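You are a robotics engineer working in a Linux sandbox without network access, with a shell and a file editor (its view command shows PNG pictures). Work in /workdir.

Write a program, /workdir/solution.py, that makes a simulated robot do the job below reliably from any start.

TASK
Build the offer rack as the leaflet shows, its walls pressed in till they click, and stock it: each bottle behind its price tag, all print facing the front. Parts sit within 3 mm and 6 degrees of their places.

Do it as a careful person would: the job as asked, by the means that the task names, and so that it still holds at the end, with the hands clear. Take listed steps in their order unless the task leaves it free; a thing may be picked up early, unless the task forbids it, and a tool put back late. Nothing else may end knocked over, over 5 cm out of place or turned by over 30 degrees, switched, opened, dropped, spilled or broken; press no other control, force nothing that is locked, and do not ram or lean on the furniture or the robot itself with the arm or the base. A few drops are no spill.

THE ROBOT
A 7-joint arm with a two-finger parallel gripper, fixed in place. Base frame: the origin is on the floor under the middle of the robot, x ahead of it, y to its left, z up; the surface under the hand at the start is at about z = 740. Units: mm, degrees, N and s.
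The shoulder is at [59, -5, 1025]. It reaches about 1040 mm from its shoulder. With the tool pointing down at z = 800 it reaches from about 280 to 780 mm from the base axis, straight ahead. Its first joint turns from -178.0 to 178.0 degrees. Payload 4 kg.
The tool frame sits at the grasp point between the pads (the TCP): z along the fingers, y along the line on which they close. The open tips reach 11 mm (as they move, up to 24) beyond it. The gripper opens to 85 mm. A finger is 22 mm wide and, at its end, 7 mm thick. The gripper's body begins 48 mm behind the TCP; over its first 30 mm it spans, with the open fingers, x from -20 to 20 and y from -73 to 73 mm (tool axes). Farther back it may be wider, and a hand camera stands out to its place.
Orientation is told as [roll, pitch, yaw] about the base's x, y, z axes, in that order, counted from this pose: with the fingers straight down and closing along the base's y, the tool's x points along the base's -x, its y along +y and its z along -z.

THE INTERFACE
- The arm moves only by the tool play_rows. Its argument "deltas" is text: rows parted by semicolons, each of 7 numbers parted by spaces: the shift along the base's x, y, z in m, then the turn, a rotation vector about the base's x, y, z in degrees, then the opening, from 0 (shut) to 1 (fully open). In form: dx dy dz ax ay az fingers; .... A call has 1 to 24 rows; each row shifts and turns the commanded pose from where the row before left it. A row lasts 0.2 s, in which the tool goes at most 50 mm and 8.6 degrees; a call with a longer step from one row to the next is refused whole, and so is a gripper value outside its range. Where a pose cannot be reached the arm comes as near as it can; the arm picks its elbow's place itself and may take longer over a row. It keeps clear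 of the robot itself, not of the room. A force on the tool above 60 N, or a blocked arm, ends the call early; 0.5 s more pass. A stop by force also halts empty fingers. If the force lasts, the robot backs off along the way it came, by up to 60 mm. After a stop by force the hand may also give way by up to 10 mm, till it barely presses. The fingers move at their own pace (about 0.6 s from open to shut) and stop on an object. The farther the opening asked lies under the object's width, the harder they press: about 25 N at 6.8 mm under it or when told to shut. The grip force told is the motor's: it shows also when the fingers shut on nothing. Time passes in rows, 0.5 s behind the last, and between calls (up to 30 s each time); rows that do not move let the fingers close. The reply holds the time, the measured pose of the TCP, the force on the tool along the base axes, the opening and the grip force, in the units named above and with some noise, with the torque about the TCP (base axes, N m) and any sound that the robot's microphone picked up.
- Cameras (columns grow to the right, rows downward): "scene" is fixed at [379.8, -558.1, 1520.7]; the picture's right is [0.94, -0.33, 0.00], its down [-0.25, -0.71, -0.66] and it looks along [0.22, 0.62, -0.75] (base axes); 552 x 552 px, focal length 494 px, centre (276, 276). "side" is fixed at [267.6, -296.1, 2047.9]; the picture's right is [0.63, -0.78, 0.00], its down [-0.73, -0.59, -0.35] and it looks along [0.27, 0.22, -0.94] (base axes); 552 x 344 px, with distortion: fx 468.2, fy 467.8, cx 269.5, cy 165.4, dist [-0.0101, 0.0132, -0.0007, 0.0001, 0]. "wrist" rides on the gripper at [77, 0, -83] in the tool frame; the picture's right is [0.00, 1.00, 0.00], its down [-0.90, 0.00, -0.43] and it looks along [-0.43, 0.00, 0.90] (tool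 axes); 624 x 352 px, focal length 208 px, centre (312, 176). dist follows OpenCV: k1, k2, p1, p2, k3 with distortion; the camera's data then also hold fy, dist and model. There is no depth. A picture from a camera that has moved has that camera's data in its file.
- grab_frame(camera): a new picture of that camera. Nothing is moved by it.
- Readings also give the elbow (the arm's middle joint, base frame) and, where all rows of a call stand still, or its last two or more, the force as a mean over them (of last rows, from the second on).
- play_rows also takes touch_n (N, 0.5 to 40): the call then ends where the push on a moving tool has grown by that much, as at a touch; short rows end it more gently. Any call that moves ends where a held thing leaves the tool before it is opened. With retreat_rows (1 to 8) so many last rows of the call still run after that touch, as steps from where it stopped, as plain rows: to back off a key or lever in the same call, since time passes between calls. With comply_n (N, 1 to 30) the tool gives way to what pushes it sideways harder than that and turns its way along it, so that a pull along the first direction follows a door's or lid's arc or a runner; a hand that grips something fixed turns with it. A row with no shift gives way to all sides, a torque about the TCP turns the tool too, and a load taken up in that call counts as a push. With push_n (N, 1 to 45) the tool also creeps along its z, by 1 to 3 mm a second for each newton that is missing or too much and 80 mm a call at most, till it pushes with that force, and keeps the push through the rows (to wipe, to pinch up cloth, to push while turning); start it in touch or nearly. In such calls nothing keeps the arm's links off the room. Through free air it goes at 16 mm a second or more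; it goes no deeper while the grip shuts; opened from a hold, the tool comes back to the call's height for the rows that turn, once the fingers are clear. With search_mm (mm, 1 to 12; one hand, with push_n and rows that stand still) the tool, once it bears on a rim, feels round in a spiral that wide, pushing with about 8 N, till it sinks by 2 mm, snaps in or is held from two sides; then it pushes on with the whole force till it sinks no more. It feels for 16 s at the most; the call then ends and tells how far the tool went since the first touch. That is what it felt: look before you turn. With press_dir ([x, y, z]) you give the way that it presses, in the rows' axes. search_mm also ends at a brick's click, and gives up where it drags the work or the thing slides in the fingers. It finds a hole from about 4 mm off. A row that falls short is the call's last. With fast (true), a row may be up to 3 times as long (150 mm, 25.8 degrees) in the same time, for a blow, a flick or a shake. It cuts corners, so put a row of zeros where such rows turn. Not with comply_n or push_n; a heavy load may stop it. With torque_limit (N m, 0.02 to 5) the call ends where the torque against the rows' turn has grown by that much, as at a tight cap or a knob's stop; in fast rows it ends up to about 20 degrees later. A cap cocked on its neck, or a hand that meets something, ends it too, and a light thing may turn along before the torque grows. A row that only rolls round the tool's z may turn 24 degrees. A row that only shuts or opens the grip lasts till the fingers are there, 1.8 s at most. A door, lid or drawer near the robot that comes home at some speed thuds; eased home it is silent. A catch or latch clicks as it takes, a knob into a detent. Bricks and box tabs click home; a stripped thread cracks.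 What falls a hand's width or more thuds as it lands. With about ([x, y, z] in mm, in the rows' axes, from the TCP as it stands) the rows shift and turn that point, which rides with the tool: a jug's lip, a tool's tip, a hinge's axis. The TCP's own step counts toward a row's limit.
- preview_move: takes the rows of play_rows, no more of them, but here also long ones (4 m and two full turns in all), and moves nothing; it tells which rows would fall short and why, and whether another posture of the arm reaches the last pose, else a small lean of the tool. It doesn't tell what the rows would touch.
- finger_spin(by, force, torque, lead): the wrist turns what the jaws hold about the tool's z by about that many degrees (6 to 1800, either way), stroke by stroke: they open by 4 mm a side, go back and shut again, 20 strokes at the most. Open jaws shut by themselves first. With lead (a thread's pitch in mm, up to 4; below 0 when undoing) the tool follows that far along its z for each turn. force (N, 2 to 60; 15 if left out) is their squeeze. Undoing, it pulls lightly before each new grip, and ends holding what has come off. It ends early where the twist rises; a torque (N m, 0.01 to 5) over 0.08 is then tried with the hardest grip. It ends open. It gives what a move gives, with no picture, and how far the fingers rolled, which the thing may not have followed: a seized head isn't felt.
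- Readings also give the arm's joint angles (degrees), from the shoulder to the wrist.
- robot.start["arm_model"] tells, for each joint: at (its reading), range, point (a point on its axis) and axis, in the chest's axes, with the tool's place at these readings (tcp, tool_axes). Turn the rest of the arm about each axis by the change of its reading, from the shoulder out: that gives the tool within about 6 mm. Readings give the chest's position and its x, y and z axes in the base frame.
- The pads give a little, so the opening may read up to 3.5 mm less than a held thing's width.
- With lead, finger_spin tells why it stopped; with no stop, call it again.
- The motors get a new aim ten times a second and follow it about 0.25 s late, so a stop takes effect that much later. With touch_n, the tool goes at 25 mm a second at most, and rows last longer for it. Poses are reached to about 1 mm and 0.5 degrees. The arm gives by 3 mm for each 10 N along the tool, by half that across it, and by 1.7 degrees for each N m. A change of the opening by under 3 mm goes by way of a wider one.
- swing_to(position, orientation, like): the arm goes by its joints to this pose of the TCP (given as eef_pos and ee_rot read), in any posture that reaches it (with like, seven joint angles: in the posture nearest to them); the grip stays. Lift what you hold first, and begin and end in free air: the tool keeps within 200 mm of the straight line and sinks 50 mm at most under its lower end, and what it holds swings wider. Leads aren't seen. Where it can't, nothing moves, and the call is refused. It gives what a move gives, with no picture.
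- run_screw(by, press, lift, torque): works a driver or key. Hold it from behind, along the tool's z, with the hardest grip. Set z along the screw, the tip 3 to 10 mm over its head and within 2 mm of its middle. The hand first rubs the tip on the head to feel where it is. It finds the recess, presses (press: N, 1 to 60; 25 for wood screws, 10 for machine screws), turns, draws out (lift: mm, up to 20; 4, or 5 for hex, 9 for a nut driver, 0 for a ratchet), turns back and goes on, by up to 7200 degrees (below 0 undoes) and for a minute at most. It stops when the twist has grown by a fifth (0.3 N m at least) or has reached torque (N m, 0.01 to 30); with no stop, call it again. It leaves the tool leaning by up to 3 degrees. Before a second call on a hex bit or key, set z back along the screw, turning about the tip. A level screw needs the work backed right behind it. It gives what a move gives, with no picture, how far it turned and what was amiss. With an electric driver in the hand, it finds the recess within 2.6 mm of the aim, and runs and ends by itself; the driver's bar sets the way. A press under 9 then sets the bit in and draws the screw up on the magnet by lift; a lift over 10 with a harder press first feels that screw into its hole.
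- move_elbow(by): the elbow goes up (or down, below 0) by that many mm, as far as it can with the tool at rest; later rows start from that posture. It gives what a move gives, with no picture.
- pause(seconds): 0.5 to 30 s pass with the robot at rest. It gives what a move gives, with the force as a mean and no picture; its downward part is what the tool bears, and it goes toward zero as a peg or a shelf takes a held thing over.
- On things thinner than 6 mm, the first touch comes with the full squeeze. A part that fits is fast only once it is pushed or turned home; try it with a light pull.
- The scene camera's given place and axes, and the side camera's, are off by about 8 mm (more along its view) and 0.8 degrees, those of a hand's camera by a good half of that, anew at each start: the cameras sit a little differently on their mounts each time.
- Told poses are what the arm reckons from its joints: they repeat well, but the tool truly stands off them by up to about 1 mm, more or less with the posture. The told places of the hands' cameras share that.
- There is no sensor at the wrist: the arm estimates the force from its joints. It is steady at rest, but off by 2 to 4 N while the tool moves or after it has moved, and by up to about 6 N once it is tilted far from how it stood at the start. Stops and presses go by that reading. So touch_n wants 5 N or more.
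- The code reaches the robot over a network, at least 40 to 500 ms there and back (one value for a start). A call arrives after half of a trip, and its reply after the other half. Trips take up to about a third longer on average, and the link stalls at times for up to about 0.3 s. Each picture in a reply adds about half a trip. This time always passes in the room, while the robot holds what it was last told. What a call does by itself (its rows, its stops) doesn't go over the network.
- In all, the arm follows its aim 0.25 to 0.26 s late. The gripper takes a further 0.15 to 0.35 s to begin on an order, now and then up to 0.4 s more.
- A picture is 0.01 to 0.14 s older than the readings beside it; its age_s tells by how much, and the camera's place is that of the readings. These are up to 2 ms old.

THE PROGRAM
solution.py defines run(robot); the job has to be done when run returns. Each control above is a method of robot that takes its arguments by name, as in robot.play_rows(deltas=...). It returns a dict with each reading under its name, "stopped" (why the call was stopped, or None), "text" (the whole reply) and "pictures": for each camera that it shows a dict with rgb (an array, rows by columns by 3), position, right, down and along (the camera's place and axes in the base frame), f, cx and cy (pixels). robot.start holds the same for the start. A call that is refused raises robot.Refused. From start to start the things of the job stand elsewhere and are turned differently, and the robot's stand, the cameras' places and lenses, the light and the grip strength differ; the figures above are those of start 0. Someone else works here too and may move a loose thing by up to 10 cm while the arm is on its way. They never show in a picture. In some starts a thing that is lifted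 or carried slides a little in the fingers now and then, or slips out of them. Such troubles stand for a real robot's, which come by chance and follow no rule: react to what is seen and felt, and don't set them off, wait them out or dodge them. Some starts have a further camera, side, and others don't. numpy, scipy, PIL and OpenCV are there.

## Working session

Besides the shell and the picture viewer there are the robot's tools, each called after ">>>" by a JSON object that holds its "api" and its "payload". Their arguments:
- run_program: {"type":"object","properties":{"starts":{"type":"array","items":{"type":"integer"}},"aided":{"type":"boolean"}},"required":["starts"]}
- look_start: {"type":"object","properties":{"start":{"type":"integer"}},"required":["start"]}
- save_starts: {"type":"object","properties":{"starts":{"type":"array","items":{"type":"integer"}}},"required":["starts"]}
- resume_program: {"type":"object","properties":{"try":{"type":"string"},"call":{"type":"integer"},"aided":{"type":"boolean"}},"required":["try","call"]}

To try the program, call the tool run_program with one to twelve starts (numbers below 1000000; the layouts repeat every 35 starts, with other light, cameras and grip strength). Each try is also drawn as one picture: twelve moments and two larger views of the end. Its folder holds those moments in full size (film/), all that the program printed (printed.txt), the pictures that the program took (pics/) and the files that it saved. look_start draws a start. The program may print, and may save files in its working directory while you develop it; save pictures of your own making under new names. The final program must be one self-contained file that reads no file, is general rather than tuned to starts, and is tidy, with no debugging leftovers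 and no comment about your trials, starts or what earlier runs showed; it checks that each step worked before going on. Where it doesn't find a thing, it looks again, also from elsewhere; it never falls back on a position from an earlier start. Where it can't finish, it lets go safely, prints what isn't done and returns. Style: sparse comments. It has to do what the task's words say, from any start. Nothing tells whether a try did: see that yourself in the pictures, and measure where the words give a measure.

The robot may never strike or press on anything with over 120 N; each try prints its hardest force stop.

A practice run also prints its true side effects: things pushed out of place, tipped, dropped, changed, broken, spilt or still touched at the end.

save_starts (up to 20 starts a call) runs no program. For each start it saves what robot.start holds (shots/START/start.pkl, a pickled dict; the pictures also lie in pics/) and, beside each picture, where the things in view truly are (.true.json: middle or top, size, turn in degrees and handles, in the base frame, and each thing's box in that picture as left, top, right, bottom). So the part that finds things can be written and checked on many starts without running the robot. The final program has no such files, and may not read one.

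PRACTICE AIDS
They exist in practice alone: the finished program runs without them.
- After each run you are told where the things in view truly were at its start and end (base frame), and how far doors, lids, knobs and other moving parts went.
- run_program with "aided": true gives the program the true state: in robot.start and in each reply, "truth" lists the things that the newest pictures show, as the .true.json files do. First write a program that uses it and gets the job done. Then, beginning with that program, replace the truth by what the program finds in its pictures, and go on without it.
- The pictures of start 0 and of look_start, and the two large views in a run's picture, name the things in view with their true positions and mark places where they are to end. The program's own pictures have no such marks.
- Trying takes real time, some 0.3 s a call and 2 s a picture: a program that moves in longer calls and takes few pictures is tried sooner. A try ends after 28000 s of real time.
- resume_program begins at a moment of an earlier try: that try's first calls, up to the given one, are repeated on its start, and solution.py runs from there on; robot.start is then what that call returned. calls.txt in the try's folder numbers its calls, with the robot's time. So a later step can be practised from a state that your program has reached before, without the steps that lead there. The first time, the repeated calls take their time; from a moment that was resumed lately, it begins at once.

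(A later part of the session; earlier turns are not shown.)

>>> {"api": "run_program", "payload": {"starts": [412,413,414,415,416,417,418,419,420,421,422,423], "aided": false}}

```text
start 412: the program ran to its end; ended at 1020 s after 390 calls; force stops 0; side effects: none; picture: runs/036_start412/film.png
truly, at the start (base frame, mm): rack plinth middle [396.0, 179.0, 751.0], turned -30.0 degrees; brown price tag middle [409.0, -61.0, 758.0], turned -66.0 degrees; small iron bottle middle [391.0, 21.0, 782.0], turned -76.0 degrees; small iron bottle middle [572.0, -56.0, 782.0], turned -122.0 degrees; purple price tag middle [314.0, -19.0, 758.0], turned 88.0 degrees; small lutein bottle middle [481.0, -66.0, 782.0], turned -139.0 degrees; small lutein bottle middle [556.0, 25.0, 782.0], turned -163.0 degrees; grey divider middle [460.0, 339.0, 768.0], turned -79.0 degrees; grey divider middle [329.0, 382.0, 768.0], turned -80.0 degrees; grey divider middle [489.0, 452.0, 768.0], turned -123.0 degrees; blue front fence middle [539.0, 164.0, 762.0], turned -90.0 degrees; red header board middle [598.0, 414.0, 834.0], turned -72.0 degrees; leaflet middle [729.0, 105.0, 873.0], turned -93.0 degrees
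truly, at the end (base frame, mm): rack plinth middle [396.0, 178.0, 751.0], turned -30.0 degrees; brown price tag middle [336.0, 133.0, 770.0], turned -30.0 degrees; small iron bottle middle [361.0, 175.0, 805.0], turned -31.0 degrees; small iron bottle middle [387.0, 221.0, 805.0], turned -30.0 degrees; purple price tag middle [387.0, 103.0, 770.0], turned -30.0 degrees; small lutein bottle middle [413.0, 146.0, 805.0], turned -30.0 degrees; small lutein bottle middle [439.0, 193.0, 805.0], turned -30.0 degrees; grey divider middle [400.0, 185.0, 780.0], turned 150.0 degrees; grey divider middle [348.0, 214.0, 780.0], turned 150.0 degrees; grey divider middle [451.0, 156.0, 780.0], turned 150.0 degrees; blue front fence middle [372.0, 136.0, 774.0], turned -30.0 degrees; red header board middle [427.0, 233.0, 846.0], turned -29.0 degrees; leaflet middle [729.0, 105.0, 873.0], turned -93.0 degrees
The rack is built and stocked.

start 413: the program ran to its end; ended at 1442 s after 522 calls; force stops 0; side effects: none; picture: runs/036_start413/film.png
truly, at the start (base frame, mm): rack plinth middle [692.0, 228.0, 751.0], turned 179.0 degrees; brown price tag middle [558.0, -13.0, 758.0], turned -63.0 degrees; small iron bottle middle [591.0, 69.0, 782.0], turned 64.0 degrees; small iron bottle middle [796.0, 3.0, 782.0], turned 33.0 degrees; purple price tag middle [450.0, 71.0, 758.0], turned -95.0 degrees; small lutein bottle middle [704.0, -23.0, 782.0], turned 46.0 degrees; small lutein bottle middle [710.0, 87.0, 782.0], turned -92.0 degrees; grey divider middle [516.0, 366.0, 768.0], turned -68.0 degrees; grey divider middle [490.0, 439.0, 768.0], turned -81.0 degrees; grey divider middle [647.0, 411.0, 768.0], turned -61.0 degrees; blue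 front fence middle [490.0, 233.0, 762.0], turned -76.0 degrees; red header board middle [835.0, 341.0, 834.0], turned -98.0 degrees
truly, at the end (base frame, mm): rack plinth middle [652.0, 215.0, 751.0], turned 179.0 degrees; brown price tag middle [683.0, 284.0, 770.0], turned 179.0 degrees; small iron bottle middle [681.0, 181.0, 805.0], turned 179.0 degrees; small iron bottle middle [681.0, 235.0, 805.0], turned 178.0 degrees; purple price tag middle [624.0, 285.0, 770.0], turned 179.0 degrees; small lutein bottle middle [622.0, 183.0, 805.0], turned 179.0 degrees; small lutein bottle middle [624.0, 235.0, 805.0], turned 178.0 degrees; grey divider middle [711.0, 207.0, 780.0], turned -1.0 degrees; grey divider middle [652.0, 208.0, 780.0], turned 179.0 degrees; grey divider middle [593.0, 209.0, 780.0], turned 179.0 degrees; blue front fence middle [653.0, 263.0, 774.0], turned 179.0 degrees; red header board middle [651.0, 152.0, 846.0], turned 179.0 degrees
the header board did not go into its place
The rack is built and stocked.

start 414: the program ran to its end; ended at 1046 s after 397 calls; force stops 0; side effects: none; picture: runs/036_start414/film.png
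truly, at the start (base frame, mm): rack plinth middle [597.0, 269.0, 751.0], turned 73.0 degrees; brown price tag middle [394.0, -8.0, 758.0], turned -119.0 degrees; small iron bottle middle [441.0, 230.0, 782.0], turned -53.0 degrees; small iron bottle middle [647.0, 26.0, 782.0], turned -138.0 degrees; purple price tag middle [440.0, 95.0, 758.0], turned -102.0 degrees; small lutein bottle middle [545.0, 19.0, 782.0], turned -91.0 degrees; small lutein bottle middle [539.0, 116.0, 782.0], turned -85.0 degrees; grey divider middle [475.0, 423.0, 768.0], turned -70.0 degrees; grey divider middle [459.0, 484.0, 768.0], turned -103.0 degrees; grey divider middle [406.0, 566.0, 768.0], turned -114.0 degrees; blue front fence middle [407.0, 326.0, 762.0], turned -145.0 degrees; red header board middle [625.0, 512.0, 834.0], turned -95.0 degrees; short post middle [484.0, -190.0, 784.0], turned -90.0 degrees; long post middle [569.0, -190.0, 809.0], turned -90.0 degrees; brass bearing middle [394.0, -190.0, 745.0], turned 90.0 degrees; round offer sign middle [664.0, -190.0, 762.0], turned -90.0 degrees
truly, at the end (base frame, mm): rack plinth middle [597.0, 269.0, 751.0], turned 73.0 degrees; brown price tag middle [654.0, 221.0, 770.0], turned 73.0 degrees; small iron bottle middle [607.0, 236.0, 805.0], turned 74.0 degrees; small iron bottle middle [555.0, 252.0, 805.0], turned 73.0 degrees; purple price tag middle [671.0, 276.0, 770.0], turned 73.0 degrees; small lutein bottle middle [625.0, 293.0, 805.0], turned 73.0 degrees; small lutein bottle middle [574.0, 307.0, 805.0], turned 73.0 degrees; grey divider middle [607.0, 328.0, 780.0], turned 73.0 degrees; grey divider middle [572.0, 215.0, 780.0], turned 73.0 degrees; grey divider middle [589.0, 271.0, 780.0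], turned 73.0 degrees; blue front fence middle [642.0, 255.0, 774.0], turned -107.0 degrees; red header board middle [536.0, 288.0, 846.0], turned 73.0 degrees; short post middle [484.0, -190.0, 784.0], turned -90.0 degrees; long post middle [569.0, -190.0, 809.0], turned -90.0 degrees
The rack is built and stocked.

start 415: the program ran to its end; ended at 1233 s after 547 calls; force stops 0; side effects: none; picture: runs/036_start415/film.png
truly, at the start (base frame, mm): rack plinth middle [601.0, 245.0, 751.0], turned 109.0 degrees; brown price tag middle [419.0, -71.0, 758.0], turned -102.0 degrees; small iron bottle middle [538.0, 92.0, 782.0], turned 124.0 degrees; small iron bottle middle [676.0, -36.0, 782.0], turned 56.0 degrees; purple price tag middle [415.0, 31.0, 758.0], turned -90.0 degrees; small lutein bottle middle [576.0, -56.0, 782.0], turned -104.0 degrees; small lutein bottle middle [768.0, 155.0, 782.0], turned -95.0 degrees; grey divider middle [469.0, 383.0, 768.0], turned -75.0 degrees; grey divider middle [509.0, 465.0, 768.0], turned -99.0 degrees; grey divider middle [536.0, 526.0, 768.0], turned -115.0 degrees; blue front fence middle [764.0, 365.0, 762.0], turned -116.0 degrees; red header board middle [633.0, 503.0, 834.0], turned -92.0 degrees
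truly, at the end (base frame, mm): rack plinth middle [599.0, 244.0, 751.0], turned 109.0 degrees; brown price tag middle [674.0, 239.0, 770.0], turned 109.0 degrees; small iron bottle middle [627.0, 223.0, 805.0], turned 109.0 degrees; small iron bottle middle [576.0, 207.0, 805.0], turned 111.0 degrees; purple price tag middle [655.0, 294.0, 770.0], turned 109.0 degrees; small lutein bottle middle [608.0, 280.0, 805.0], turned 108.0 degrees; small lutein bottle middle [557.0, 261.0, 805.0], turned 109.0 degrees; grey divider middle [592.0, 242.0, 780.0], turned -71.0 degrees; grey divider middle [611.0, 186.0, 780.0], turned 109.0 degrees; grey divider middle [573.0, 298.0, 780.0], turned 109.0 degrees; blue front fence middle [645.0, 260.0, 774.0], turned 109.0 degrees; red header board middle [540.0, 224.0, 846.0], turned 109.0 degrees
the lutein price tag slipped out of the fingers
the lutein bottle is not where it was
the lutein bottle slipped out of the fingers
The rack is built and stocked.

start 416: the program ran to its end; ended at 1138 s after 475 calls; force stops 0; side effects: none; picture: runs/036_start416/film.png
truly, at the start (base frame, mm): rack plinth middle [489.0, 193.0, 751.0], turned 105.0 degrees; brown price tag middle [323.0, -69.0, 758.0], turned -60.0 degrees; small iron bottle middle [477.0, 47.0, 782.0], turned -58.0 degrees; small iron bottle middle [542.0, -64.0, 782.0], turned 70.0 degrees; purple price tag middle [303.0, 10.0, 758.0], turned -114.0 degrees; small lutein bottle middle [411.0, -69.0, 782.0], turned -107.0 degrees; small lutein bottle middle [571.0, 30.0, 782.0], turned 113.0 degrees; grey divider middle [362.0, 322.0, 768.0], turned -82.0 degrees; grey divider middle [514.0, 313.0, 768.0], turned -86.0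 degrees; grey divider middle [463.0, 513.0, 768.0], turned -107.0 degrees; blue front fence middle [503.0, 405.0, 762.0], turned -87.0 degrees; red header board middle [594.0, 458.0, 834.0], turned -91.0 degrees; long post middle [519.0, -290.0, 809.0], turned -90.0 degrees; short post middle [434.0, -290.0, 784.0], turned -90.0 degrees; round offer sign middle [614.0, -290.0, 762.0], turned -90.0 degrees; brass bearing middle [344.0, -290.0, 745.0], turned 90.0 degrees
truly, at the end (base frame, mm): rack plinth middle [488.0, 193.0, 751.0], turned 105.0 degrees; brown price tag middle [563.0, 182.0, 770.0], turned 105.0 degrees; small iron bottle middle [515.0, 171.0, 805.0], turned 105.0 degrees; small iron bottle middle [463.0, 155.0, 805.0], turned 105.0 degrees; purple price tag middle [547.0, 239.0, 770.0], turned 105.0 degrees; small lutein bottle middle [500.0, 226.0, 805.0], turned 105.0 degrees; small lutein bottle middle [448.0, 213.0, 805.0], turned 106.0 degrees; grey divider middle [496.0, 134.0, 780.0], turned 105.0 degrees; grey divider middle [466.0, 248.0, 780.0], turned 105.0 degrees; grey divider middle [481.0, 191.0, 780.0], turned 105.0 degrees; blue front fence middle [535.0, 205.0, 774.0], turned -75.0 degrees; red header board middle [428.0, 176.0, 846.0], turned 105.0 degrees; leaflet middle [751.0, 221.0, 873.0], turned -83.0 degrees
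the lutein price tag cannot be reached
The rack is built and stocked.

start 417: the program ran to its end; ended at 1037 s after 414 calls; force stops 0; side effects: none; picture: runs/036_start417/film.png
truly, at the start (base frame, mm): rack plinth middle [583.0, 263.0, 751.0], turned 180.0 degrees; brown price tag middle [425.0, 36.0, 758.0], turned -79.0 degrees; small iron bottle middle [529.0, 109.0, 782.0], turned -25.0 degrees; small iron bottle middle [653.0, 7.0, 782.0], turned -117.0 degrees; purple price tag middle [434.0, 132.0, 758.0], turned 42.0 degrees; small lutein bottle middle [543.0, -26.0, 782.0], turned 9.0 degrees; small lutein bottle middle [699.0, 104.0, 782.0], turned 92.0 degrees; grey divider middle [467.0, 433.0, 768.0], turned -106.0 degrees; grey divider middle [502.0, 503.0, 768.0], turned -111.0 degrees; grey divider middle [460.0, 579.0, 768.0], turned -85.0 degrees; blue front fence middle [600.0, 486.0, 762.0], turned 94.0 degrees; red header board middle [662.0, 504.0, 834.0], turned -106.0 degrees; short post middle [534.0, -190.0, 784.0], turned -90.0 degrees; brass bearing middle [444.0, -190.0, 745.0], turned 90.0 degrees; long post middle [619.0, -190.0, 809.0], turned -90.0 degrees
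truly, at the end (base frame, mm): rack plinth middle [582.0, 263.0, 751.0], turned 180.0 degrees; brown price tag middle [612.0, 332.0, 770.0], turned 180.0 degrees; small iron bottle middle [612.0, 227.0, 805.0], turned -179.0 degrees; small iron bottle middle [611.0, 282.0, 805.0], turned 180.0 degrees; purple price tag middle [553.0, 332.0, 770.0], turned 180.0 degrees; small lutein bottle middle [553.0, 228.0, 805.0], turned -179.0 degrees; small lutein bottle middle [553.0, 283.0, 805.0], turned -179.0 degrees; grey divider middle [582.0, 256.0, 780.0], turned 180.0 degrees; grey divider middle [641.0, 255.0, 780.0], turned 0.0 degrees; grey divider middle [523.0, 256.0, 780.0], turned 180.0 degrees; blue front fence middle [583.0, 311.0, 774.0], turned 0.0 degrees; red header board middle [582.0, 200.0, 846.0], turned 180.0 degrees; short post middle [534.0, -190.0, 784.0], turned -90.0 degrees; brass bearing middle [444.0, -190.0, 745.0], turned 90.0 degrees
the lutein bottle is not where it was
The rack is built and stocked.

start 418: the program ran to its end; ended at 2395 s after 915 calls; force stops 0; side effects: none; picture: runs/036_start418/film.png
truly, at the start (base frame, mm): rack plinth middle [413.0, 231.0, 751.0], turned -88.0 degrees; brown price tag middle [373.0, -32.0, 758.0], turned -105.0 degrees; small iron bottle middle [479.0, 77.0, 782.0], turned 160.0 degrees; small iron bottle middle [700.0, 37.0, 782.0], turned -121.0 degrees; purple price tag middle [372.0, 109.0, 758.0], turned -99.0 degrees; small lutein bottle middle [520.0, -13.0, 782.0], turned -146.0 degrees; small lutein bottle middle [612.0, 81.0, 782.0], turned -51.0 degrees; grey divider middle [393.0, 344.0, 768.0], turned -98.0 degrees; grey divider middle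 [467.0, 403.0, 768.0], turned -96.0 degrees; grey divider middle [474.0, 503.0, 768.0], turned -98.0 degrees; blue front fence middle [596.0, 263.0, 762.0], turned 49.0 degrees; red header board middle [588.0, 409.0, 834.0], turned -105.0 degrees
truly, at the end (base frame, mm): rack plinth middle [421.0, 219.0, 751.0], turned -98.0 degrees; brown price tag middle [356.0, 257.0, 770.0], turned -98.0 degrees; small iron bottle middle [459.0, 243.0, 805.0], turned -97.0 degrees; small iron bottle middle [407.0, 249.0, 805.0], turned -97.0 degrees; purple price tag middle [349.0, 199.0, 770.0], turned -98.0 degrees; small lutein bottle middle [452.0, 186.0, 805.0], turned -95.0 degrees; small lutein bottle middle [397.0, 193.0, 805.0], turned -98.0 degrees; grey divider middle [421.0, 160.0, 780.0], turned -98.0 degrees; grey divider middle [428.0, 218.0, 780.0], turned 83.0 degrees; grey divider middle [436.0, 277.0, 780.0], turned 82.0 degrees; blue front fence middle [373.0, 225.0, 774.0], turned 82.0 degrees; red header board middle [483.0, 211.0, 846.0], turned -98.0 degrees
the divider did not go into its place
the divider slipped out of the fingers
the lutein price tag slipped out of the fingers
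the iron bottle is not where it was
the iron bottle slipped out of the fingers
the lutein bottle slipped out of the fingers
the lutein bottle slipped out of the fingers
the lutein bottle slipped out of the fingers
the plinth is not where it was
The rack is built and stocked.

start 419: the program ran to its end; ended at 977 s after 410 calls; force stops 0; side effects: none; picture: runs/036_start419/film.png
truly, at the start (base frame, mm): rack plinth middle [546.0, 297.0, 751.0], turned -37.0 degrees; brown price tag middle [341.0, 35.0, 758.0], turned -104.0 degrees; small iron bottle middle [495.0, 96.0, 782.0], turned -72.0 degrees; small iron bottle middle [599.0, 23.0, 782.0], turned -139.0 degrees; purple price tag middle [382.0, 155.0, 758.0], turned -22.0 degrees; small lutein bottle middle [477.0, -9.0, 782.0], turned -107.0 degrees; small lutein bottle middle [652.0, 138.0, 782.0], turned -82.0 degrees; grey divider middle [473.0, 451.0, 768.0], turned -79.0 degrees; grey divider middle [531.0, 503.0, 768.0], turned -106.0 degrees; grey divider middle [491.0, 588.0, 768.0], turned -108.0 degrees; blue front fence middle [732.0, 355.0, 762.0], turned 93.0 degrees; red header board middle [617.0, 527.0, 834.0], turned -95.0 degrees
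truly, at the end (base frame, mm): rack plinth middle [546.0, 296.0, 751.0], turned -37.0 degrees; brown price tag middle [481.0, 259.0, 770.0], turned -37.0 degrees; small iron bottle middle [512.0, 298.0, 805.0], turned -38.0 degrees; small iron bottle middle [543.0, 342.0, 805.0], turned -36.0 degrees; purple price tag middle [528.0, 224.0, 770.0], turned -37.0 degrees; small lutein bottle middle [559.0, 263.0, 805.0], turned -37.0 degrees; small lutein bottle middle [591.0, 306.0, 805.0], turned -37.0 degrees; grey divider middle [551.0, 302.0, 780.0], turned -37.0 degrees; grey divider middle [503.0, 338.0, 780.0], turned -37.0 degrees; grey divider middle [598.0, 267.0, 780.0], turned -37.0 degrees; blue front fence middle [517.0, 258.0, 774.0], turned 143.0 degrees; red header board middle [584.0, 347.0, 846.0], turned -37.0 degrees; short post middle [484.0, -190.0, 784.0], turned -90.0 degrees; long post middle [569.0, -190.0, 809.0], turned -90.0 degrees
The rack is built and stocked.

start 420: the program ran to its end; ended at 1311 s after 543 calls; force stops 0; side effects: none; picture: runs/036_start420/film.png
truly, at the start (base frame, mm): rack plinth middle [504.0, 32.0, 751.0], turned -100.0 degrees; brown price tag middle [475.0, -294.0, 758.0], turned -92.0 degrees; small iron bottle middle [536.0, -152.0, 782.0], turned -85.0 degrees; small iron bottle middle [732.0, -123.0, 782.0], turned -99.0 degrees; purple price tag middle [445.0, -139.0, 758.0], turned -102.0 degrees; small lutein bottle middle [607.0, -264.0, 782.0], turned -117.0 degrees; small lutein bottle middle [623.0, -190.0, 782.0], turned 179.0 degrees; grey divider middle [508.0, 182.0, 768.0], turned -88.0 degrees; grey divider middle [523.0, 255.0, 768.0], turned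 -67.0 degrees; grey divider middle [601.0, 365.0, 768.0], turned -91.0 degrees; blue front fence middle [654.0, 200.0, 762.0], turned -99.0 degrees; red header board middle [762.0, 233.0, 834.0], turned -75.0 degrees; brass bearing middle [444.0, -440.0, 745.0], turned 90.0 degrees; short post middle [534.0, -440.0, 784.0], turned -90.0 degrees; long post middle [619.0, -440.0, 809.0], turned -90.0 degrees
truly, at the end (base frame, mm): rack plinth middle [503.0, 32.0, 751.0], turned -99.0 degrees; brown price tag middle [440.0, 72.0, 770.0], turned -99.0 degrees; small iron bottle middle [487.0, 63.0, 805.0], turned -97.0 degrees; small iron bottle middle [542.0, 54.0, 805.0], turned -100.0 degrees; purple price tag middle [430.0, 13.0, 770.0], turned -99.0 degrees; small lutein bottle middle [479.0, 5.0, 805.0], turned -100.0 degrees; small lutein bottle middle [531.0, -4.0, 805.0], turned -98.0 degrees; grey divider middle [520.0, 89.0, 780.0], turned 81.0 degrees; grey divider middle [510.0, 31.0, 780.0], turned 81.0 degrees; grey divider middle [501.0, -28.0, 780.0], turned -99.0 degrees; blue front fence middle [456.0, 40.0, 774.0], turned 81.0 degrees; red header board middle [565.0, 22.0, 846.0], turned -99.0 degrees
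the front fence slipped out of the fingers
the front fence slipped out of the fingers
the lutein bottle slipped out of the fingers
The rack is built and stocked.

start 421: the program ran to its end; ended at 1188 s after 459 calls; force stops 0; side effects: none; picture: runs/036_start421/film.png
truly, at the start (base frame, mm): rack plinth middle [631.0, 331.0, 751.0], turned -3.0 degrees; brown price tag middle [345.0, 112.0, 758.0], turned -106.0 degrees; small iron bottle middle [504.0, 220.0, 782.0], turned -89.0 degrees; small iron bottle middle [589.0, 16.0, 782.0], turned 135.0 degrees; purple price tag middle [372.0, 207.0, 758.0], turned -77.0 degrees; small lutein bottle middle [450.0, 38.0, 782.0], turned 123.0 degrees; small lutein bottle middle [632.0, 193.0, 782.0], turned -88.0 degrees; grey divider middle [427.0, 379.0, 768.0], turned -102.0 degrees; grey divider middle [472.0, 478.0, 768.0], turned -61.0 degrees; grey divider middle [380.0, 554.0, 768.0], turned -117.0 degrees; blue front fence middle [562.0, 616.0, 762.0], turned 37.0 degrees; red header board middle [661.0, 534.0, 834.0], turned -76.0 degrees; short post middle [484.0, -190.0, 784.0], turned -90.0 degrees
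truly, at the end (base frame, mm): rack plinth middle [629.0, 331.0, 751.0], turned -4.0 degrees; brown price tag middle [595.0, 264.0, 770.0], turned -4.0 degrees; small iron bottle middle [599.0, 315.0, 805.0], turned -5.0 degrees; small iron bottle middle [603.0, 368.0, 805.0], turned -2.0 degrees; purple price tag middle [654.0, 260.0, 770.0], turned -4.0 degrees; small lutein bottle middle [661.0, 364.0, 805.0], turned -4.0 degrees; small lutein bottle middle [659.0, 310.0, 805.0], turned -4.0 degrees; grey divider middle [689.0, 334.0, 780.0], turned -4.0 degrees; grey divider middle [630.0, 338.0, 780.0], turned -4.0 degrees; grey divider middle [571.0, 342.0, 780.0], turned 176.0 degrees; blue front fence middle [626.0, 283.0, 774.0], turned -4.0 degrees; red header board middle [633.0, 394.0, 846.0], turned -4.0 degrees; short post middle [484.0, -190.0, 784.0], turned -90.0 degrees; long post middle [569.0, -190.0, 809.0], turned -90.0 degrees
the divider did not go into its place
The rack is built and stocked.

start 422: the program did not end by itself; ended at 62 s after 20 calls; force stops 0; side effects: none; picture: runs/036_start422/film.png
truly, at the start (base frame, mm): rack plinth middle [537.0, 332.0, 751.0], turned 78.0 degrees; brown price tag middle [382.0, 154.0, 758.0], turned -85.0 degrees; small iron bottle middle [519.0, 184.0, 782.0], turned -10.0 degrees; small iron bottle middle [634.0, 58.0, 782.0], turned -96.0 degrees; purple price tag middle [455.0, 170.0, 758.0], turned -61.0 degrees; small lutein bottle middle [505.0, 89.0, 782.0], turned 47.0 degrees; small lutein bottle middle [627.0, 178.0, 782.0], turned -88.0 degrees; grey divider middle [481.0, 509.0, 768.0], turned -80.0 degrees; grey divider middle [507.0, 553.0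, 768.0], turned -96.0 degrees; grey divider middle [477.0, 605.0, 768.0], turned -83.0 degrees; blue front fence middle [467.0, 661.0, 762.0], turned 15.0 degrees; red header board middle [660.0, 543.0, 834.0], turned -63.0 degrees
truly, at the end (base frame, mm): rack plinth middle [537.0, 332.0, 751.0], turned 78.0 degrees; brown price tag middle [382.0, 154.0, 758.0], turned -85.0 degrees; small iron bottle middle [519.0, 184.0, 782.0], turned -10.0 degrees; small iron bottle middle [634.0, 58.0, 782.0], turned -96.0 degrees; purple price tag middle [455.0, 170.0, 758.0], turned -61.0 degrees; small lutein bottle middle [505.0, 89.0, 782.0], turned 47.0 degrees; small lutein bottle middle [627.0, 178.0, 782.0], turned -88.0 degrees; grey divider middle [481.0, 509.0, 768.0], turned -80.0 degrees; grey divider middle [507.0, 553.0, 768.0], turned -96.0 degrees; grey divider middle [477.0, 605.0, 768.0], turned -83.0 degrees; blue front fence middle [467.0, 661.0, 762.0], turned 15.0 degrees; red header board middle [660.0, 543.0, 834.0], turned -63.0 degrees; leaflet middle [892.0, 325.0, 873.0], turned -76.0 degrees

start 423: the program ran to its end; ended at 1074 s after 452 calls; force stops 0; side effects: none; picture: runs/036_start423/film.png
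truly, at the start (base frame, mm): rack plinth middle [567.0, 252.0, 751.0], turned 6.0 degrees; brown price tag middle [436.0, -60.0, 758.0], turned -92.0 degrees; small iron bottle middle [509.0, 106.0, 782.0], turned -43.0 degrees; small iron bottle middle [750.0, 2.0, 782.0], turned -107.0 degrees; purple price tag middle [412.0, 179.0, 758.0], turned -69.0 degrees; small lutein bottle middle [638.0, -64.0, 782.0], turned -150.0 degrees; small lutein bottle middle [544.0, 18.0, 782.0], turned -71.0 degrees; grey divider middle [526.0, 385.0, 768.0], turned -72.0 degrees; grey divider middle [516.0, 449.0, 768.0], turned -107.0 degrees; grey divider middle [509.0, 540.0, 768.0], turned -57.0 degrees; blue front fence middle [634.0, 492.0, 762.0], turned -53.0 degrees; red header board middle [734.0, 361.0, 834.0], turned -87.0 degrees
truly, at the end (base frame, mm): rack plinth middle [565.0, 251.0, 751.0], turned 5.0 degrees; brown price tag middle [542.0, 180.0, 770.0], turned 5.0 degrees; small iron bottle middle [537.0, 228.0, 805.0], turned 5.0 degrees; small iron bottle middle [534.0, 282.0, 805.0], turned 6.0 degrees; purple price tag middle [600.0, 185.0, 770.0], turned 6.0 degrees; small lutein bottle middle [596.0, 234.0, 805.0], turned 7.0 degrees; small lutein bottle middle [592.0, 287.0, 805.0], turned 5.0 degrees; grey divider middle [623.0, 263.0, 780.0], turned -175.0 degrees; grey divider middle [565.0, 258.0, 780.0], turned 5.0 degrees; grey divider middle [506.0, 253.0, 780.0], turned 5.0 degrees; blue front fence middle [569.0, 203.0, 774.0], turned 5.0 degrees; red header board middle [560.0, 313.0, 846.0], turned 5.0 degrees
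the lutein bottle slipped out of the fingers
The rack is built and stocked.
```

```bash
cd /workdir; ls -la runs/036_start422 runs/036_start422/pics | head -60; cat runs/036_start422/printed.txt; cat runs/036_start422/calls.txt; ls -la --time-style=full-iso runs/036_start4*/calls.txt; cat > dev/truth036.txt <<'EOF'
412: rack plinth middle [396.0, 178.0, 751.0], turned -30.0 degrees; brown price tag middle [336.0, 133.0, 770.0], turned -30.0 degrees; small iron bottle middle [361.0, 175.0, 805.0], turned -31.0 degrees; small iron bottle middle [387.0, 221.0, 805.0], turned -30.0 degrees; purple price tag middle [387.0, 103.0, 770.0], turned -30.0 degrees; small lutein bottle middle [413.0, 146.0, 805.0], turned -30.0 degrees; small lutein bottle middle [439.0, 193.0, 805.0], turned -30.0 degrees; grey divider middle [400.0, 185.0, 780.0], turned 150.0 degrees; grey divider middle [348.0, 214.0, 780.0], turned 150.0 degrees; grey divider middle [451.0, 156.0, 780.0], turned 150.0 degrees; blue front fence middle [372.0, 136.0, 774.0], turned -30.0 degrees; red header board middle [427.0, 233.0, 846.0], turned -29.0 degrees
413: rack plinth middle [652.0, 215.0, 751.0], turned 179.0 degrees; brown price tag middle [683.0, 284.0, 770.0], turned 179.0 degrees; small iron bottle middle [681.0, 181.0, 805.0], turned 179.0 degrees; small iron bottle middle [681.0, 235.0, 805.0], turned 178.0 degrees; purple price tag middle [624.0, 285.0, 770.0], turned 179.0 degrees; small lutein bottle middle [622.0, 183.0, 805.0], turned 179.0 degrees; small lutein bottle middle [624.0, 235.0, 805.0], turned 178.0 degrees; grey divider middle [711.0, 207.0, 780.0], turned -1.0 degrees; grey divider middle [652.0, 208.0, 780.0], turned 179.0 degrees; grey divider middle [593.0, 209.0, 780.0],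 turned 179.0 degrees; blue front fence middle [653.0, 263.0, 774.0], turned 179.0 degrees; red header board middle [651.0, 152.0, 846.0], turned 179.0 degrees
414: rack plinth middle [597.0, 269.0, 751.0], turned 73.0 degrees; brown price tag middle [654.0, 221.0, 770.0], turned 73.0 degrees; small iron bottle middle [607.0, 236.0, 805.0], turned 74.0 degrees; small iron bottle middle [555.0, 252.0, 805.0], turned 73.0 degrees; purple price tag middle [671.0, 276.0, 770.0], turned 73.0 degrees; small lutein bottle middle [625.0, 293.0, 805.0], turned 73.0 degrees; small lutein bottle middle [574.0, 307.0, 805.0], turned 73.0 degrees; grey divider middle [607.0, 328.0, 780.0], turned 73.0 degrees; grey divider middle [572.0, 215.0, 780.0], turned 73.0 degrees; grey divider middle [589.0, 271.0, 780.0], turned 73.0 degrees; blue front fence middle [642.0, 255.0, 774.0], turned -107.0 degrees; red header board middle [536.0, 288.0, 846.0], turned 73.0 degrees
415: rack plinth middle [599.0, 244.0, 751.0], turned 109.0 degrees; brown price tag middle [674.0, 239.0, 770.0], turned 109.0 degrees; small iron bottle middle [627.0, 223.0, 805.0], turned 109.0 degrees; small iron bottle middle [576.0, 207.0, 805.0], turned 111.0 degrees; purple price tag middle [655.0, 294.0, 770.0], turned 109.0 degrees; small lutein bottle middle [608.0, 280.0, 805.0], turned 108.0 degrees; small lutein bottle middle [557.0, 261.0, 805.0], turned 109.0 degrees; grey divider middle [592.0, 242.0, 780.0], turned -71.0 degrees; grey divider middle [611.0, 186.0, 780.0], turned 109.0 degrees; grey divider middle [573.0, 298.0, 780.0], turned 109.0 degrees; blue front fence middle [645.0, 260.0, 774.0], turned 109.0 degrees; red header board middle [540.0, 224.0, 846.0], turned 109.0 degrees
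416: rack plinth middle [488.0, 193.0, 751.0], turned 105.0 degrees; brown price tag middle [563.0, 182.0, 770.0], turned 105.0 degrees; small iron bottle middle [515.0, 171.0, 805.0], turned 105.0 degrees; small iron bottle middle [463.0, 155.0, 805.0], turned 105.0 degrees; purple price tag middle [547.0, 239.0, 770.0], turned 105.0 degrees; small lutein bottle middle [500.0, 226.0, 805.0], turned 105.0 degrees; small lutein bottle middle [448.0, 213.0, 805.0], turned 106.0 degrees; grey divider middle [496.0, 134.0, 780.0], turned 105.0 degrees; grey divider middle [466.0, 248.0, 780.0], turned 105.0 degrees; grey divider middle [481.0, 191.0, 780.0], turned 105.0 degrees; blue front fence middle [535.0, 205.0, 774.0], turned -75.0 degrees; red header board middle [428.0, 176.0, 846.0], turned 105.0 degrees
417: rack plinth middle [582.0, 263.0, 751.0], turned 180.0 degrees; brown price tag middle [612.0, 332.0, 770.0], turned 180.0 degrees; small iron bottle middle [612.0, 227.0, 805.0], turned -179.0 degrees; small iron bottle middle [611.0, 282.0, 805.0], turned 180.0 degrees; purple price tag middle [553.0, 332.0, 770.0], turned 180.0 degrees; small lutein bottle middle [553.0, 228.0, 805.0], turned -179.0 degrees; small lutein bottle middle [553.0, 283.0, 805.0], turned -179.0 degrees; grey divider middle [582.0, 256.0, 780.0], turned 180.0 degrees; grey divider middle [641.0, 255.0, 780.0], turned 0.0 degrees; grey divider middle [523.0, 256.0, 780.0], turned 180.0 degrees; blue front fence middle [583.0, 311.0, 774.0], turned 0.0 degrees; red header board middle [582.0, 200.0, 846.0], turned 180.0 degrees
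418: rack plinth middle [421.0, 219.0, 751.0], turned -98.0 degrees; brown price tag middle [356.0, 257.0, 770.0], turned -98.0 degrees; small iron bottle middle [459.0, 243.0, 805.0], turned -97.0 degrees; small iron bottle middle [407.0, 249.0, 805.0], turned -97.0 degrees; purple price tag middle [349.0, 199.0, 770.0], turned -98.0 degrees; small lutein bottle middle [452.0, 186.0, 805.0], turned -95.0 degrees; small lutein bottle middle [397.0, 193.0, 805.0], turned -98.0 degrees; grey divider middle [421.0, 160.0, 780.0], turned -98.0 degrees; grey divider middle [428.0, 218.0, 780.0], turned 83.0 degrees; grey divider middle [436.0, 277.0, 780.0], turned 82.0 degrees; blue front fence middle [373.0, 225.0, 774.0], turned 82.0 degrees; red header board middle [483.0, 211.0, 846.0], turned -98.0 degrees
419: rack plinth middle [546.0, 296.0, 751.0], turned -37.0 degrees; brown price tag middle [481.0, 259.0, 770.0], turned -37.0 degrees; small iron bottle middle [512.0, 298.0, 805.0], turned -38.0 degrees; small iron bottle middle [543.0, 342.0, 805.0], turned -36.0 degrees; purple price tag middle [528.0, 224.0, 770.0], turned -37.0 degrees; small lutein bottle middle [559.0, 263.0, 805.0], turned -37.0 degrees; small lutein bottle middle [591.0, 306.0, 805.0], turned -37.0 degrees; grey divider middle [551.0, 302.0, 780.0], turned -37.0 degrees; grey divider middle [503.0, 338.0, 780.0], turned -37.0 degrees; grey divider middle [598.0, 267.0, 780.0], turned -37.0 degrees; blue front fence middle [517.0, 258.0, 774.0], turned 143.0 degrees; red header board middle [584.0, 347.0, 846.0], turned -37.0 degrees
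420: rack plinth middle [503.0, 32.0, 751.0], turned -99.0 degrees; brown price tag middle [440.0, 72.0, 770.0], turned -99.0 degrees; small iron bottle middle [487.0, 63.0, 805.0], turned -97.0 degrees; small iron bottle middle [542.0, 54.0, 805.0], turned -100.0 degrees; purple price tag middle [430.0, 13.0, 770.0], turned -99.0 degrees; small lutein bottle middle [479.0, 5.0, 805.0], turned -100.0 degrees; small lutein bottle middle [531.0, -4.0, 805.0], turned -98.0 degrees; grey divider middle [520.0, 89.0, 780.0], turned 81.0 degrees; grey divider middle [510.0, 31.0, 780.0], turned 81.0 degrees; grey divider middle [501.0, -28.0, 780.0], turned -99.0 degrees; blue front fence middle [456.0, 40.0, 774.0], turned 81.0 degrees; red header board middle [565.0, 22.0, 846.0], turned -99.0 degrees
421: rack plinth middle [629.0, 331.0, 751.0], turned -4.0 degrees; brown price tag middle [595.0, 264.0, 770.0], turned -4.0 degrees; small iron bottle middle [599.0, 315.0, 805.0], turned -5.0 degrees; small iron bottle middle [603.0, 368.0, 805.0], turned -2.0 degrees; purple price tag middle [654.0, 260.0, 770.0], turned -4.0 degrees; small lutein bottle middle [661.0, 364.0, 805.0], turned -4.0 degrees; small lutein bottle middle [659.0, 310.0, 805.0], turned -4.0 degrees; grey divider middle [689.0, 334.0, 780.0], turned -4.0 degrees; grey divider middle [630.0, 338.0, 780.0], turned -4.0 degrees; grey divider middle [571.0, 342.0, 780.0], turned 176.0 degrees; blue front fence middle [626.0, 283.0, 774.0], turned -4.0 degrees; red header board middle [633.0, 394.0, 846.0], turned -4.0 degrees
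423: rack plinth middle [565.0, 251.0, 751.0], turned 5.0 degrees; brown price tag middle [542.0, 180.0, 770.0], turned 5.0 degrees; small iron bottle middle [537.0, 228.0, 805.0], turned 5.0 degrees; small iron bottle middle [534.0, 282.0, 805.0], turned 6.0 degrees; purple price tag middle [600.0, 185.0, 770.0], turned 6.0 degrees; small lutein bottle middle [596.0, 234.0, 805.0], turned 7.0 degrees; small lutein bottle middle [592.0, 287.0, 805.0], turned 5.0 degrees; grey divider middle [623.0, 263.0, 780.0], turned -175.0 degrees; grey divider middle [565.0, 258.0, 780.0], turned 5.0 degrees; grey divider middle [506.0, 253.0, 780.0], turned 5.0 degrees; blue front fence middle [569.0, 203.0, 774.0], turned 5.0 degrees; red header board middle [560.0, 313.0, 846.0], turned 5.0 degrees
EOF
python3 dev/measure.py dev/truth036.txt; cat runs/036_start422/pics/002_wrist.json; free -m; dmesg 2>/dev/null | tail -5; cat /sys/fs/cgroup/memory.events /sys/fs/cgroup/memory.peak /sys/fs/cgroup/memory.max 2>/dev/null; ps aux --sort=-%mem | head -8 | cut -c1-200
```

```text
runs/036_start422:
total 1216
drwxr-xr-x   4 agent agent    4096 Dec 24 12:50 .
drwxr-xr-x 195 agent agent    4096 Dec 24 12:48 ..
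-rw-r--r--   1 agent agent     385 Jan  1  1970 calls.txt
drwxr-xr-x   2 agent agent    4096 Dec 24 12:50 film
-rw-r--r--   1 agent agent 1094415 Jan  1  1970 film.png
drwxr-xr-x   2 agent agent    4096 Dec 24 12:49 pics
-rw-r--r--   1 agent agent       0 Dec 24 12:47 printed.txt
-rw-r--r--   1 agent agent  126373 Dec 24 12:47 solution.py

runs/036_start422/pics:
total 4640
drwxr-xr-x 2 agent agent   4096 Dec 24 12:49 .
drwxr-xr-x 4 agent agent   4096 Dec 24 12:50 ..
-rw-r--r-- 1 agent agent    197 Jan  1  1970 000_scene.json
-rw-r--r-- 1 agent agent 463032 Jan  1  1970 000_scene.png
-rw-r--r-- 1 agent agent    275 Jan  1  1970 000_side.json
-rw-r--r-- 1 agent agent 242426 Jan  1  1970 000_side.png
-rw-r--r-- 1 agent agent    194 Jan  1  1970 000_wrist.json
-rw-r--r-- 1 agent agent 356850 Jan  1  1970 000_wrist.png
-rw-r--r-- 1 agent agent    195 Jan  1  1970 002_wrist.json
-rw-r--r-- 1 agent agent 358181 Jan  1  1970 002_wrist.png
-rw-r--r-- 1 agent agent    192 Jan  1  1970 004_wrist.json
-rw-r--r-- 1 agent agent 352595 Jan  1  1970 004_wrist.png
-rw-r--r-- 1 agent agent    197 Jan  1  1970 007_wrist.json
-rw-r--r-- 1 agent agent 369664 Jan  1  1970 007_wrist.png
-rw-r--r-- 1 agent agent    198 Jan  1  1970 010_wrist.json
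-rw-r--r-- 1 agent agent 360955 Jan  1  1970 010_wrist.png
-rw-r--r-- 1 agent agent    198 Jan  1  1970 012_wrist.json
-rw-r--r-- 1 agent agent 361993 Jan  1  1970 012_wrist.png
-rw-r--r-- 1 agent agent    200 Jan  1  1970 014_wrist.json
-rw-r--r-- 1 agent agent 373420 Jan  1  1970 014_wrist.png
-rw-r--r-- 1 agent agent    201 Jan  1  1970 017_wrist.json
-rw-r--r-- 1 agent agent 350825 Jan  1  1970 017_wrist.png
-rw-r--r-- 1 agent agent    196 Jan  1  1970 020_wrist.json
-rw-r--r-- 1 agent agent 352159 Jan  1  1970 020_wrist.png
-rw-r--r-- 1 agent agent    196 Jan  1  1970 023_wrist.json
-rw-r--r-- 1 agent agent 357731 Jan  1  1970 023_wrist.png
-rw-r--r-- 1 agent agent    193 Jan  1  1970 025_wrist.json
-rw-r--r-- 1 agent agent 353312 Jan  1  1970 025_wrist.png
1 1.6 s swing_to
2 1.7 s grab_frame
3 4.0 s swing_to
4 4.0 s grab_frame
5 7.9 s swing_to
6 8.0 s grab_frame
7 16.5 s swing_to
8 16.5 s grab_frame
9 18.7 s swing_to
10 18.7 s grab_frame
11 20.7 s swing_to
12 20.7 s grab_frame
13 42.9 s swing_to
14 42.9 s grab_frame
15 48.5 s swing_to
16 48.6 s grab_frame
17 58.1 s swing_to
18 58.2 s grab_frame
19 62.0 s swing_to
20 62.1 s grab_frame
-rw-r--r-- 1 agent agent  8463 1970-01-01 00:00:00.000000000 +0000 runs/036_start412/calls.txt
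-rw-r--r-- 1 agent agent 11526 1970-01-01 00:00:00.000000000 +0000 runs/036_start413/calls.txt
-rw-r--r-- 1 agent agent  8612 1970-01-01 00:00:00.000000000 +0000 runs/036_start414/calls.txt
-rw-r--r-- 1 agent agent 11989 1970-01-01 00:00:00.000000000 +0000 runs/036_start415/calls.txt
-rw-r--r-- 1 agent agent 10401 1970-01-01 00:00:00.000000000 +0000 runs/036_start416/calls.txt
-rw-r--r-- 1 agent agent  9002 1970-01-01 00:00:00.000000000 +0000 runs/036_start417/calls.txt
-rw-r--r-- 1 agent agent 20486 1970-01-01 00:00:00.000000000 +0000 runs/036_start418/calls.txt
-rw-r--r-- 1 agent agent  8903 1970-01-01 00:00:00.000000000 +0000 runs/036_start419/calls.txt
-rw-r--r-- 1 agent agent 11964 1970-01-01 00:00:00.000000000 +0000 runs/036_start420/calls.txt
-rw-r--r-- 1 agent agent 10056 1970-01-01 00:00:00.000000000 +0000 runs/036_start421/calls.txt
-rw-r--r-- 1 agent agent   385 1970-01-01 00:00:00.000000000 +0000 runs/036_start422/calls.txt
-rw-r--r-- 1 agent agent  9857 1970-01-01 00:00:00.000000000 +0000 runs/036_start423/calls.txt
412 places 11 worst 1.8 mm small iron bottle [ 0.2 -1.8  0. ] | worst 1 deg small iron bottle
413 places 11 worst 2.0 mm small lutein bottle [-0.1 -2.   0. ] | worst 1 deg small iron bottle
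414 places 11 worst 1.7 mm small lutein bottle [ 1.6 -0.3  0. ] | worst 1 deg small iron bottle
415 places 11 worst 2.1 mm small iron bottle [ 2.  -0.7  0. ] | worst 2 deg small iron bottle
416 places 11 worst 1.5 mm small iron bottle [ 1.3 -0.9  0. ] | worst 1 deg small lutein bottle
417 places 11 worst 1.6 mm small iron bottle [-0.5  1.5  0. ] | worst 1 deg small iron bottle
418 places 11 worst 2.3 mm small iron bottle [1.7 1.5 0. ] | worst 3 deg small lutein bottle
419 places 11 worst 1.3 mm small iron bottle [1.1 0.6 0. ] | worst 1 deg small iron bottle
420 places 11 worst 2.1 mm small lutein bottle [ 1.7 -1.2  0. ] | worst 2 deg small iron bottle
421 places 11 worst 2.0 mm small lutein bottle [1.9 0.6 0. ] | worst 2 deg small iron bottle
423 places 11 worst 1.6 mm small iron bottle [ 1.3 -0.9  0. ] | worst 2 deg small lutein bottle
{"position": [355.4, 145.2, 1143.6], "right": [0.1876, 0.9822, 0.0016], "down": [0.8863, -0.17, 0.4308], "along": [0.4234, -0.0794, -0.9025], "f": 207.6, "cx": 312.0, "cy": 176.0, "age_s": 0.038}               total        used        free      shared  buff/cache   available
Mem:            3984         379        3526          13         329        3605
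Swap:              0           0           0
USER       PID %CPU %MEM    VSZ   RSS TTY      STAT START   TIME COMMAND
root         1  0.4  0.3  69316 16052 ?        S<Ll Dec23   5:51 /process_api --firecracker-init --addr 0.0.0.0:2024 --max-ws-buffer-size 32768 --block-local-connections --log-vsock-port 5002 --contro
agent    17120  0.0  0.1   7112  4220 ?        R    13:33   0:00 ps aux --sort=-%mem
agent    17122  0.0  0.0   7696  3360 ?        S    13:33   0:00 cut -c1-200
agent    17103  0.0  0.0   6068  3280 ?        S    13:33   0:00 bash /dev/fd/3
agent    17121  0.0  0.0   7696  3272 ?        S    13:33   0:00 head -8
agent      446  0.0  0.0   6068  3240 ?        Ss   Dec23   0:01 bash /dev/fd/3
```

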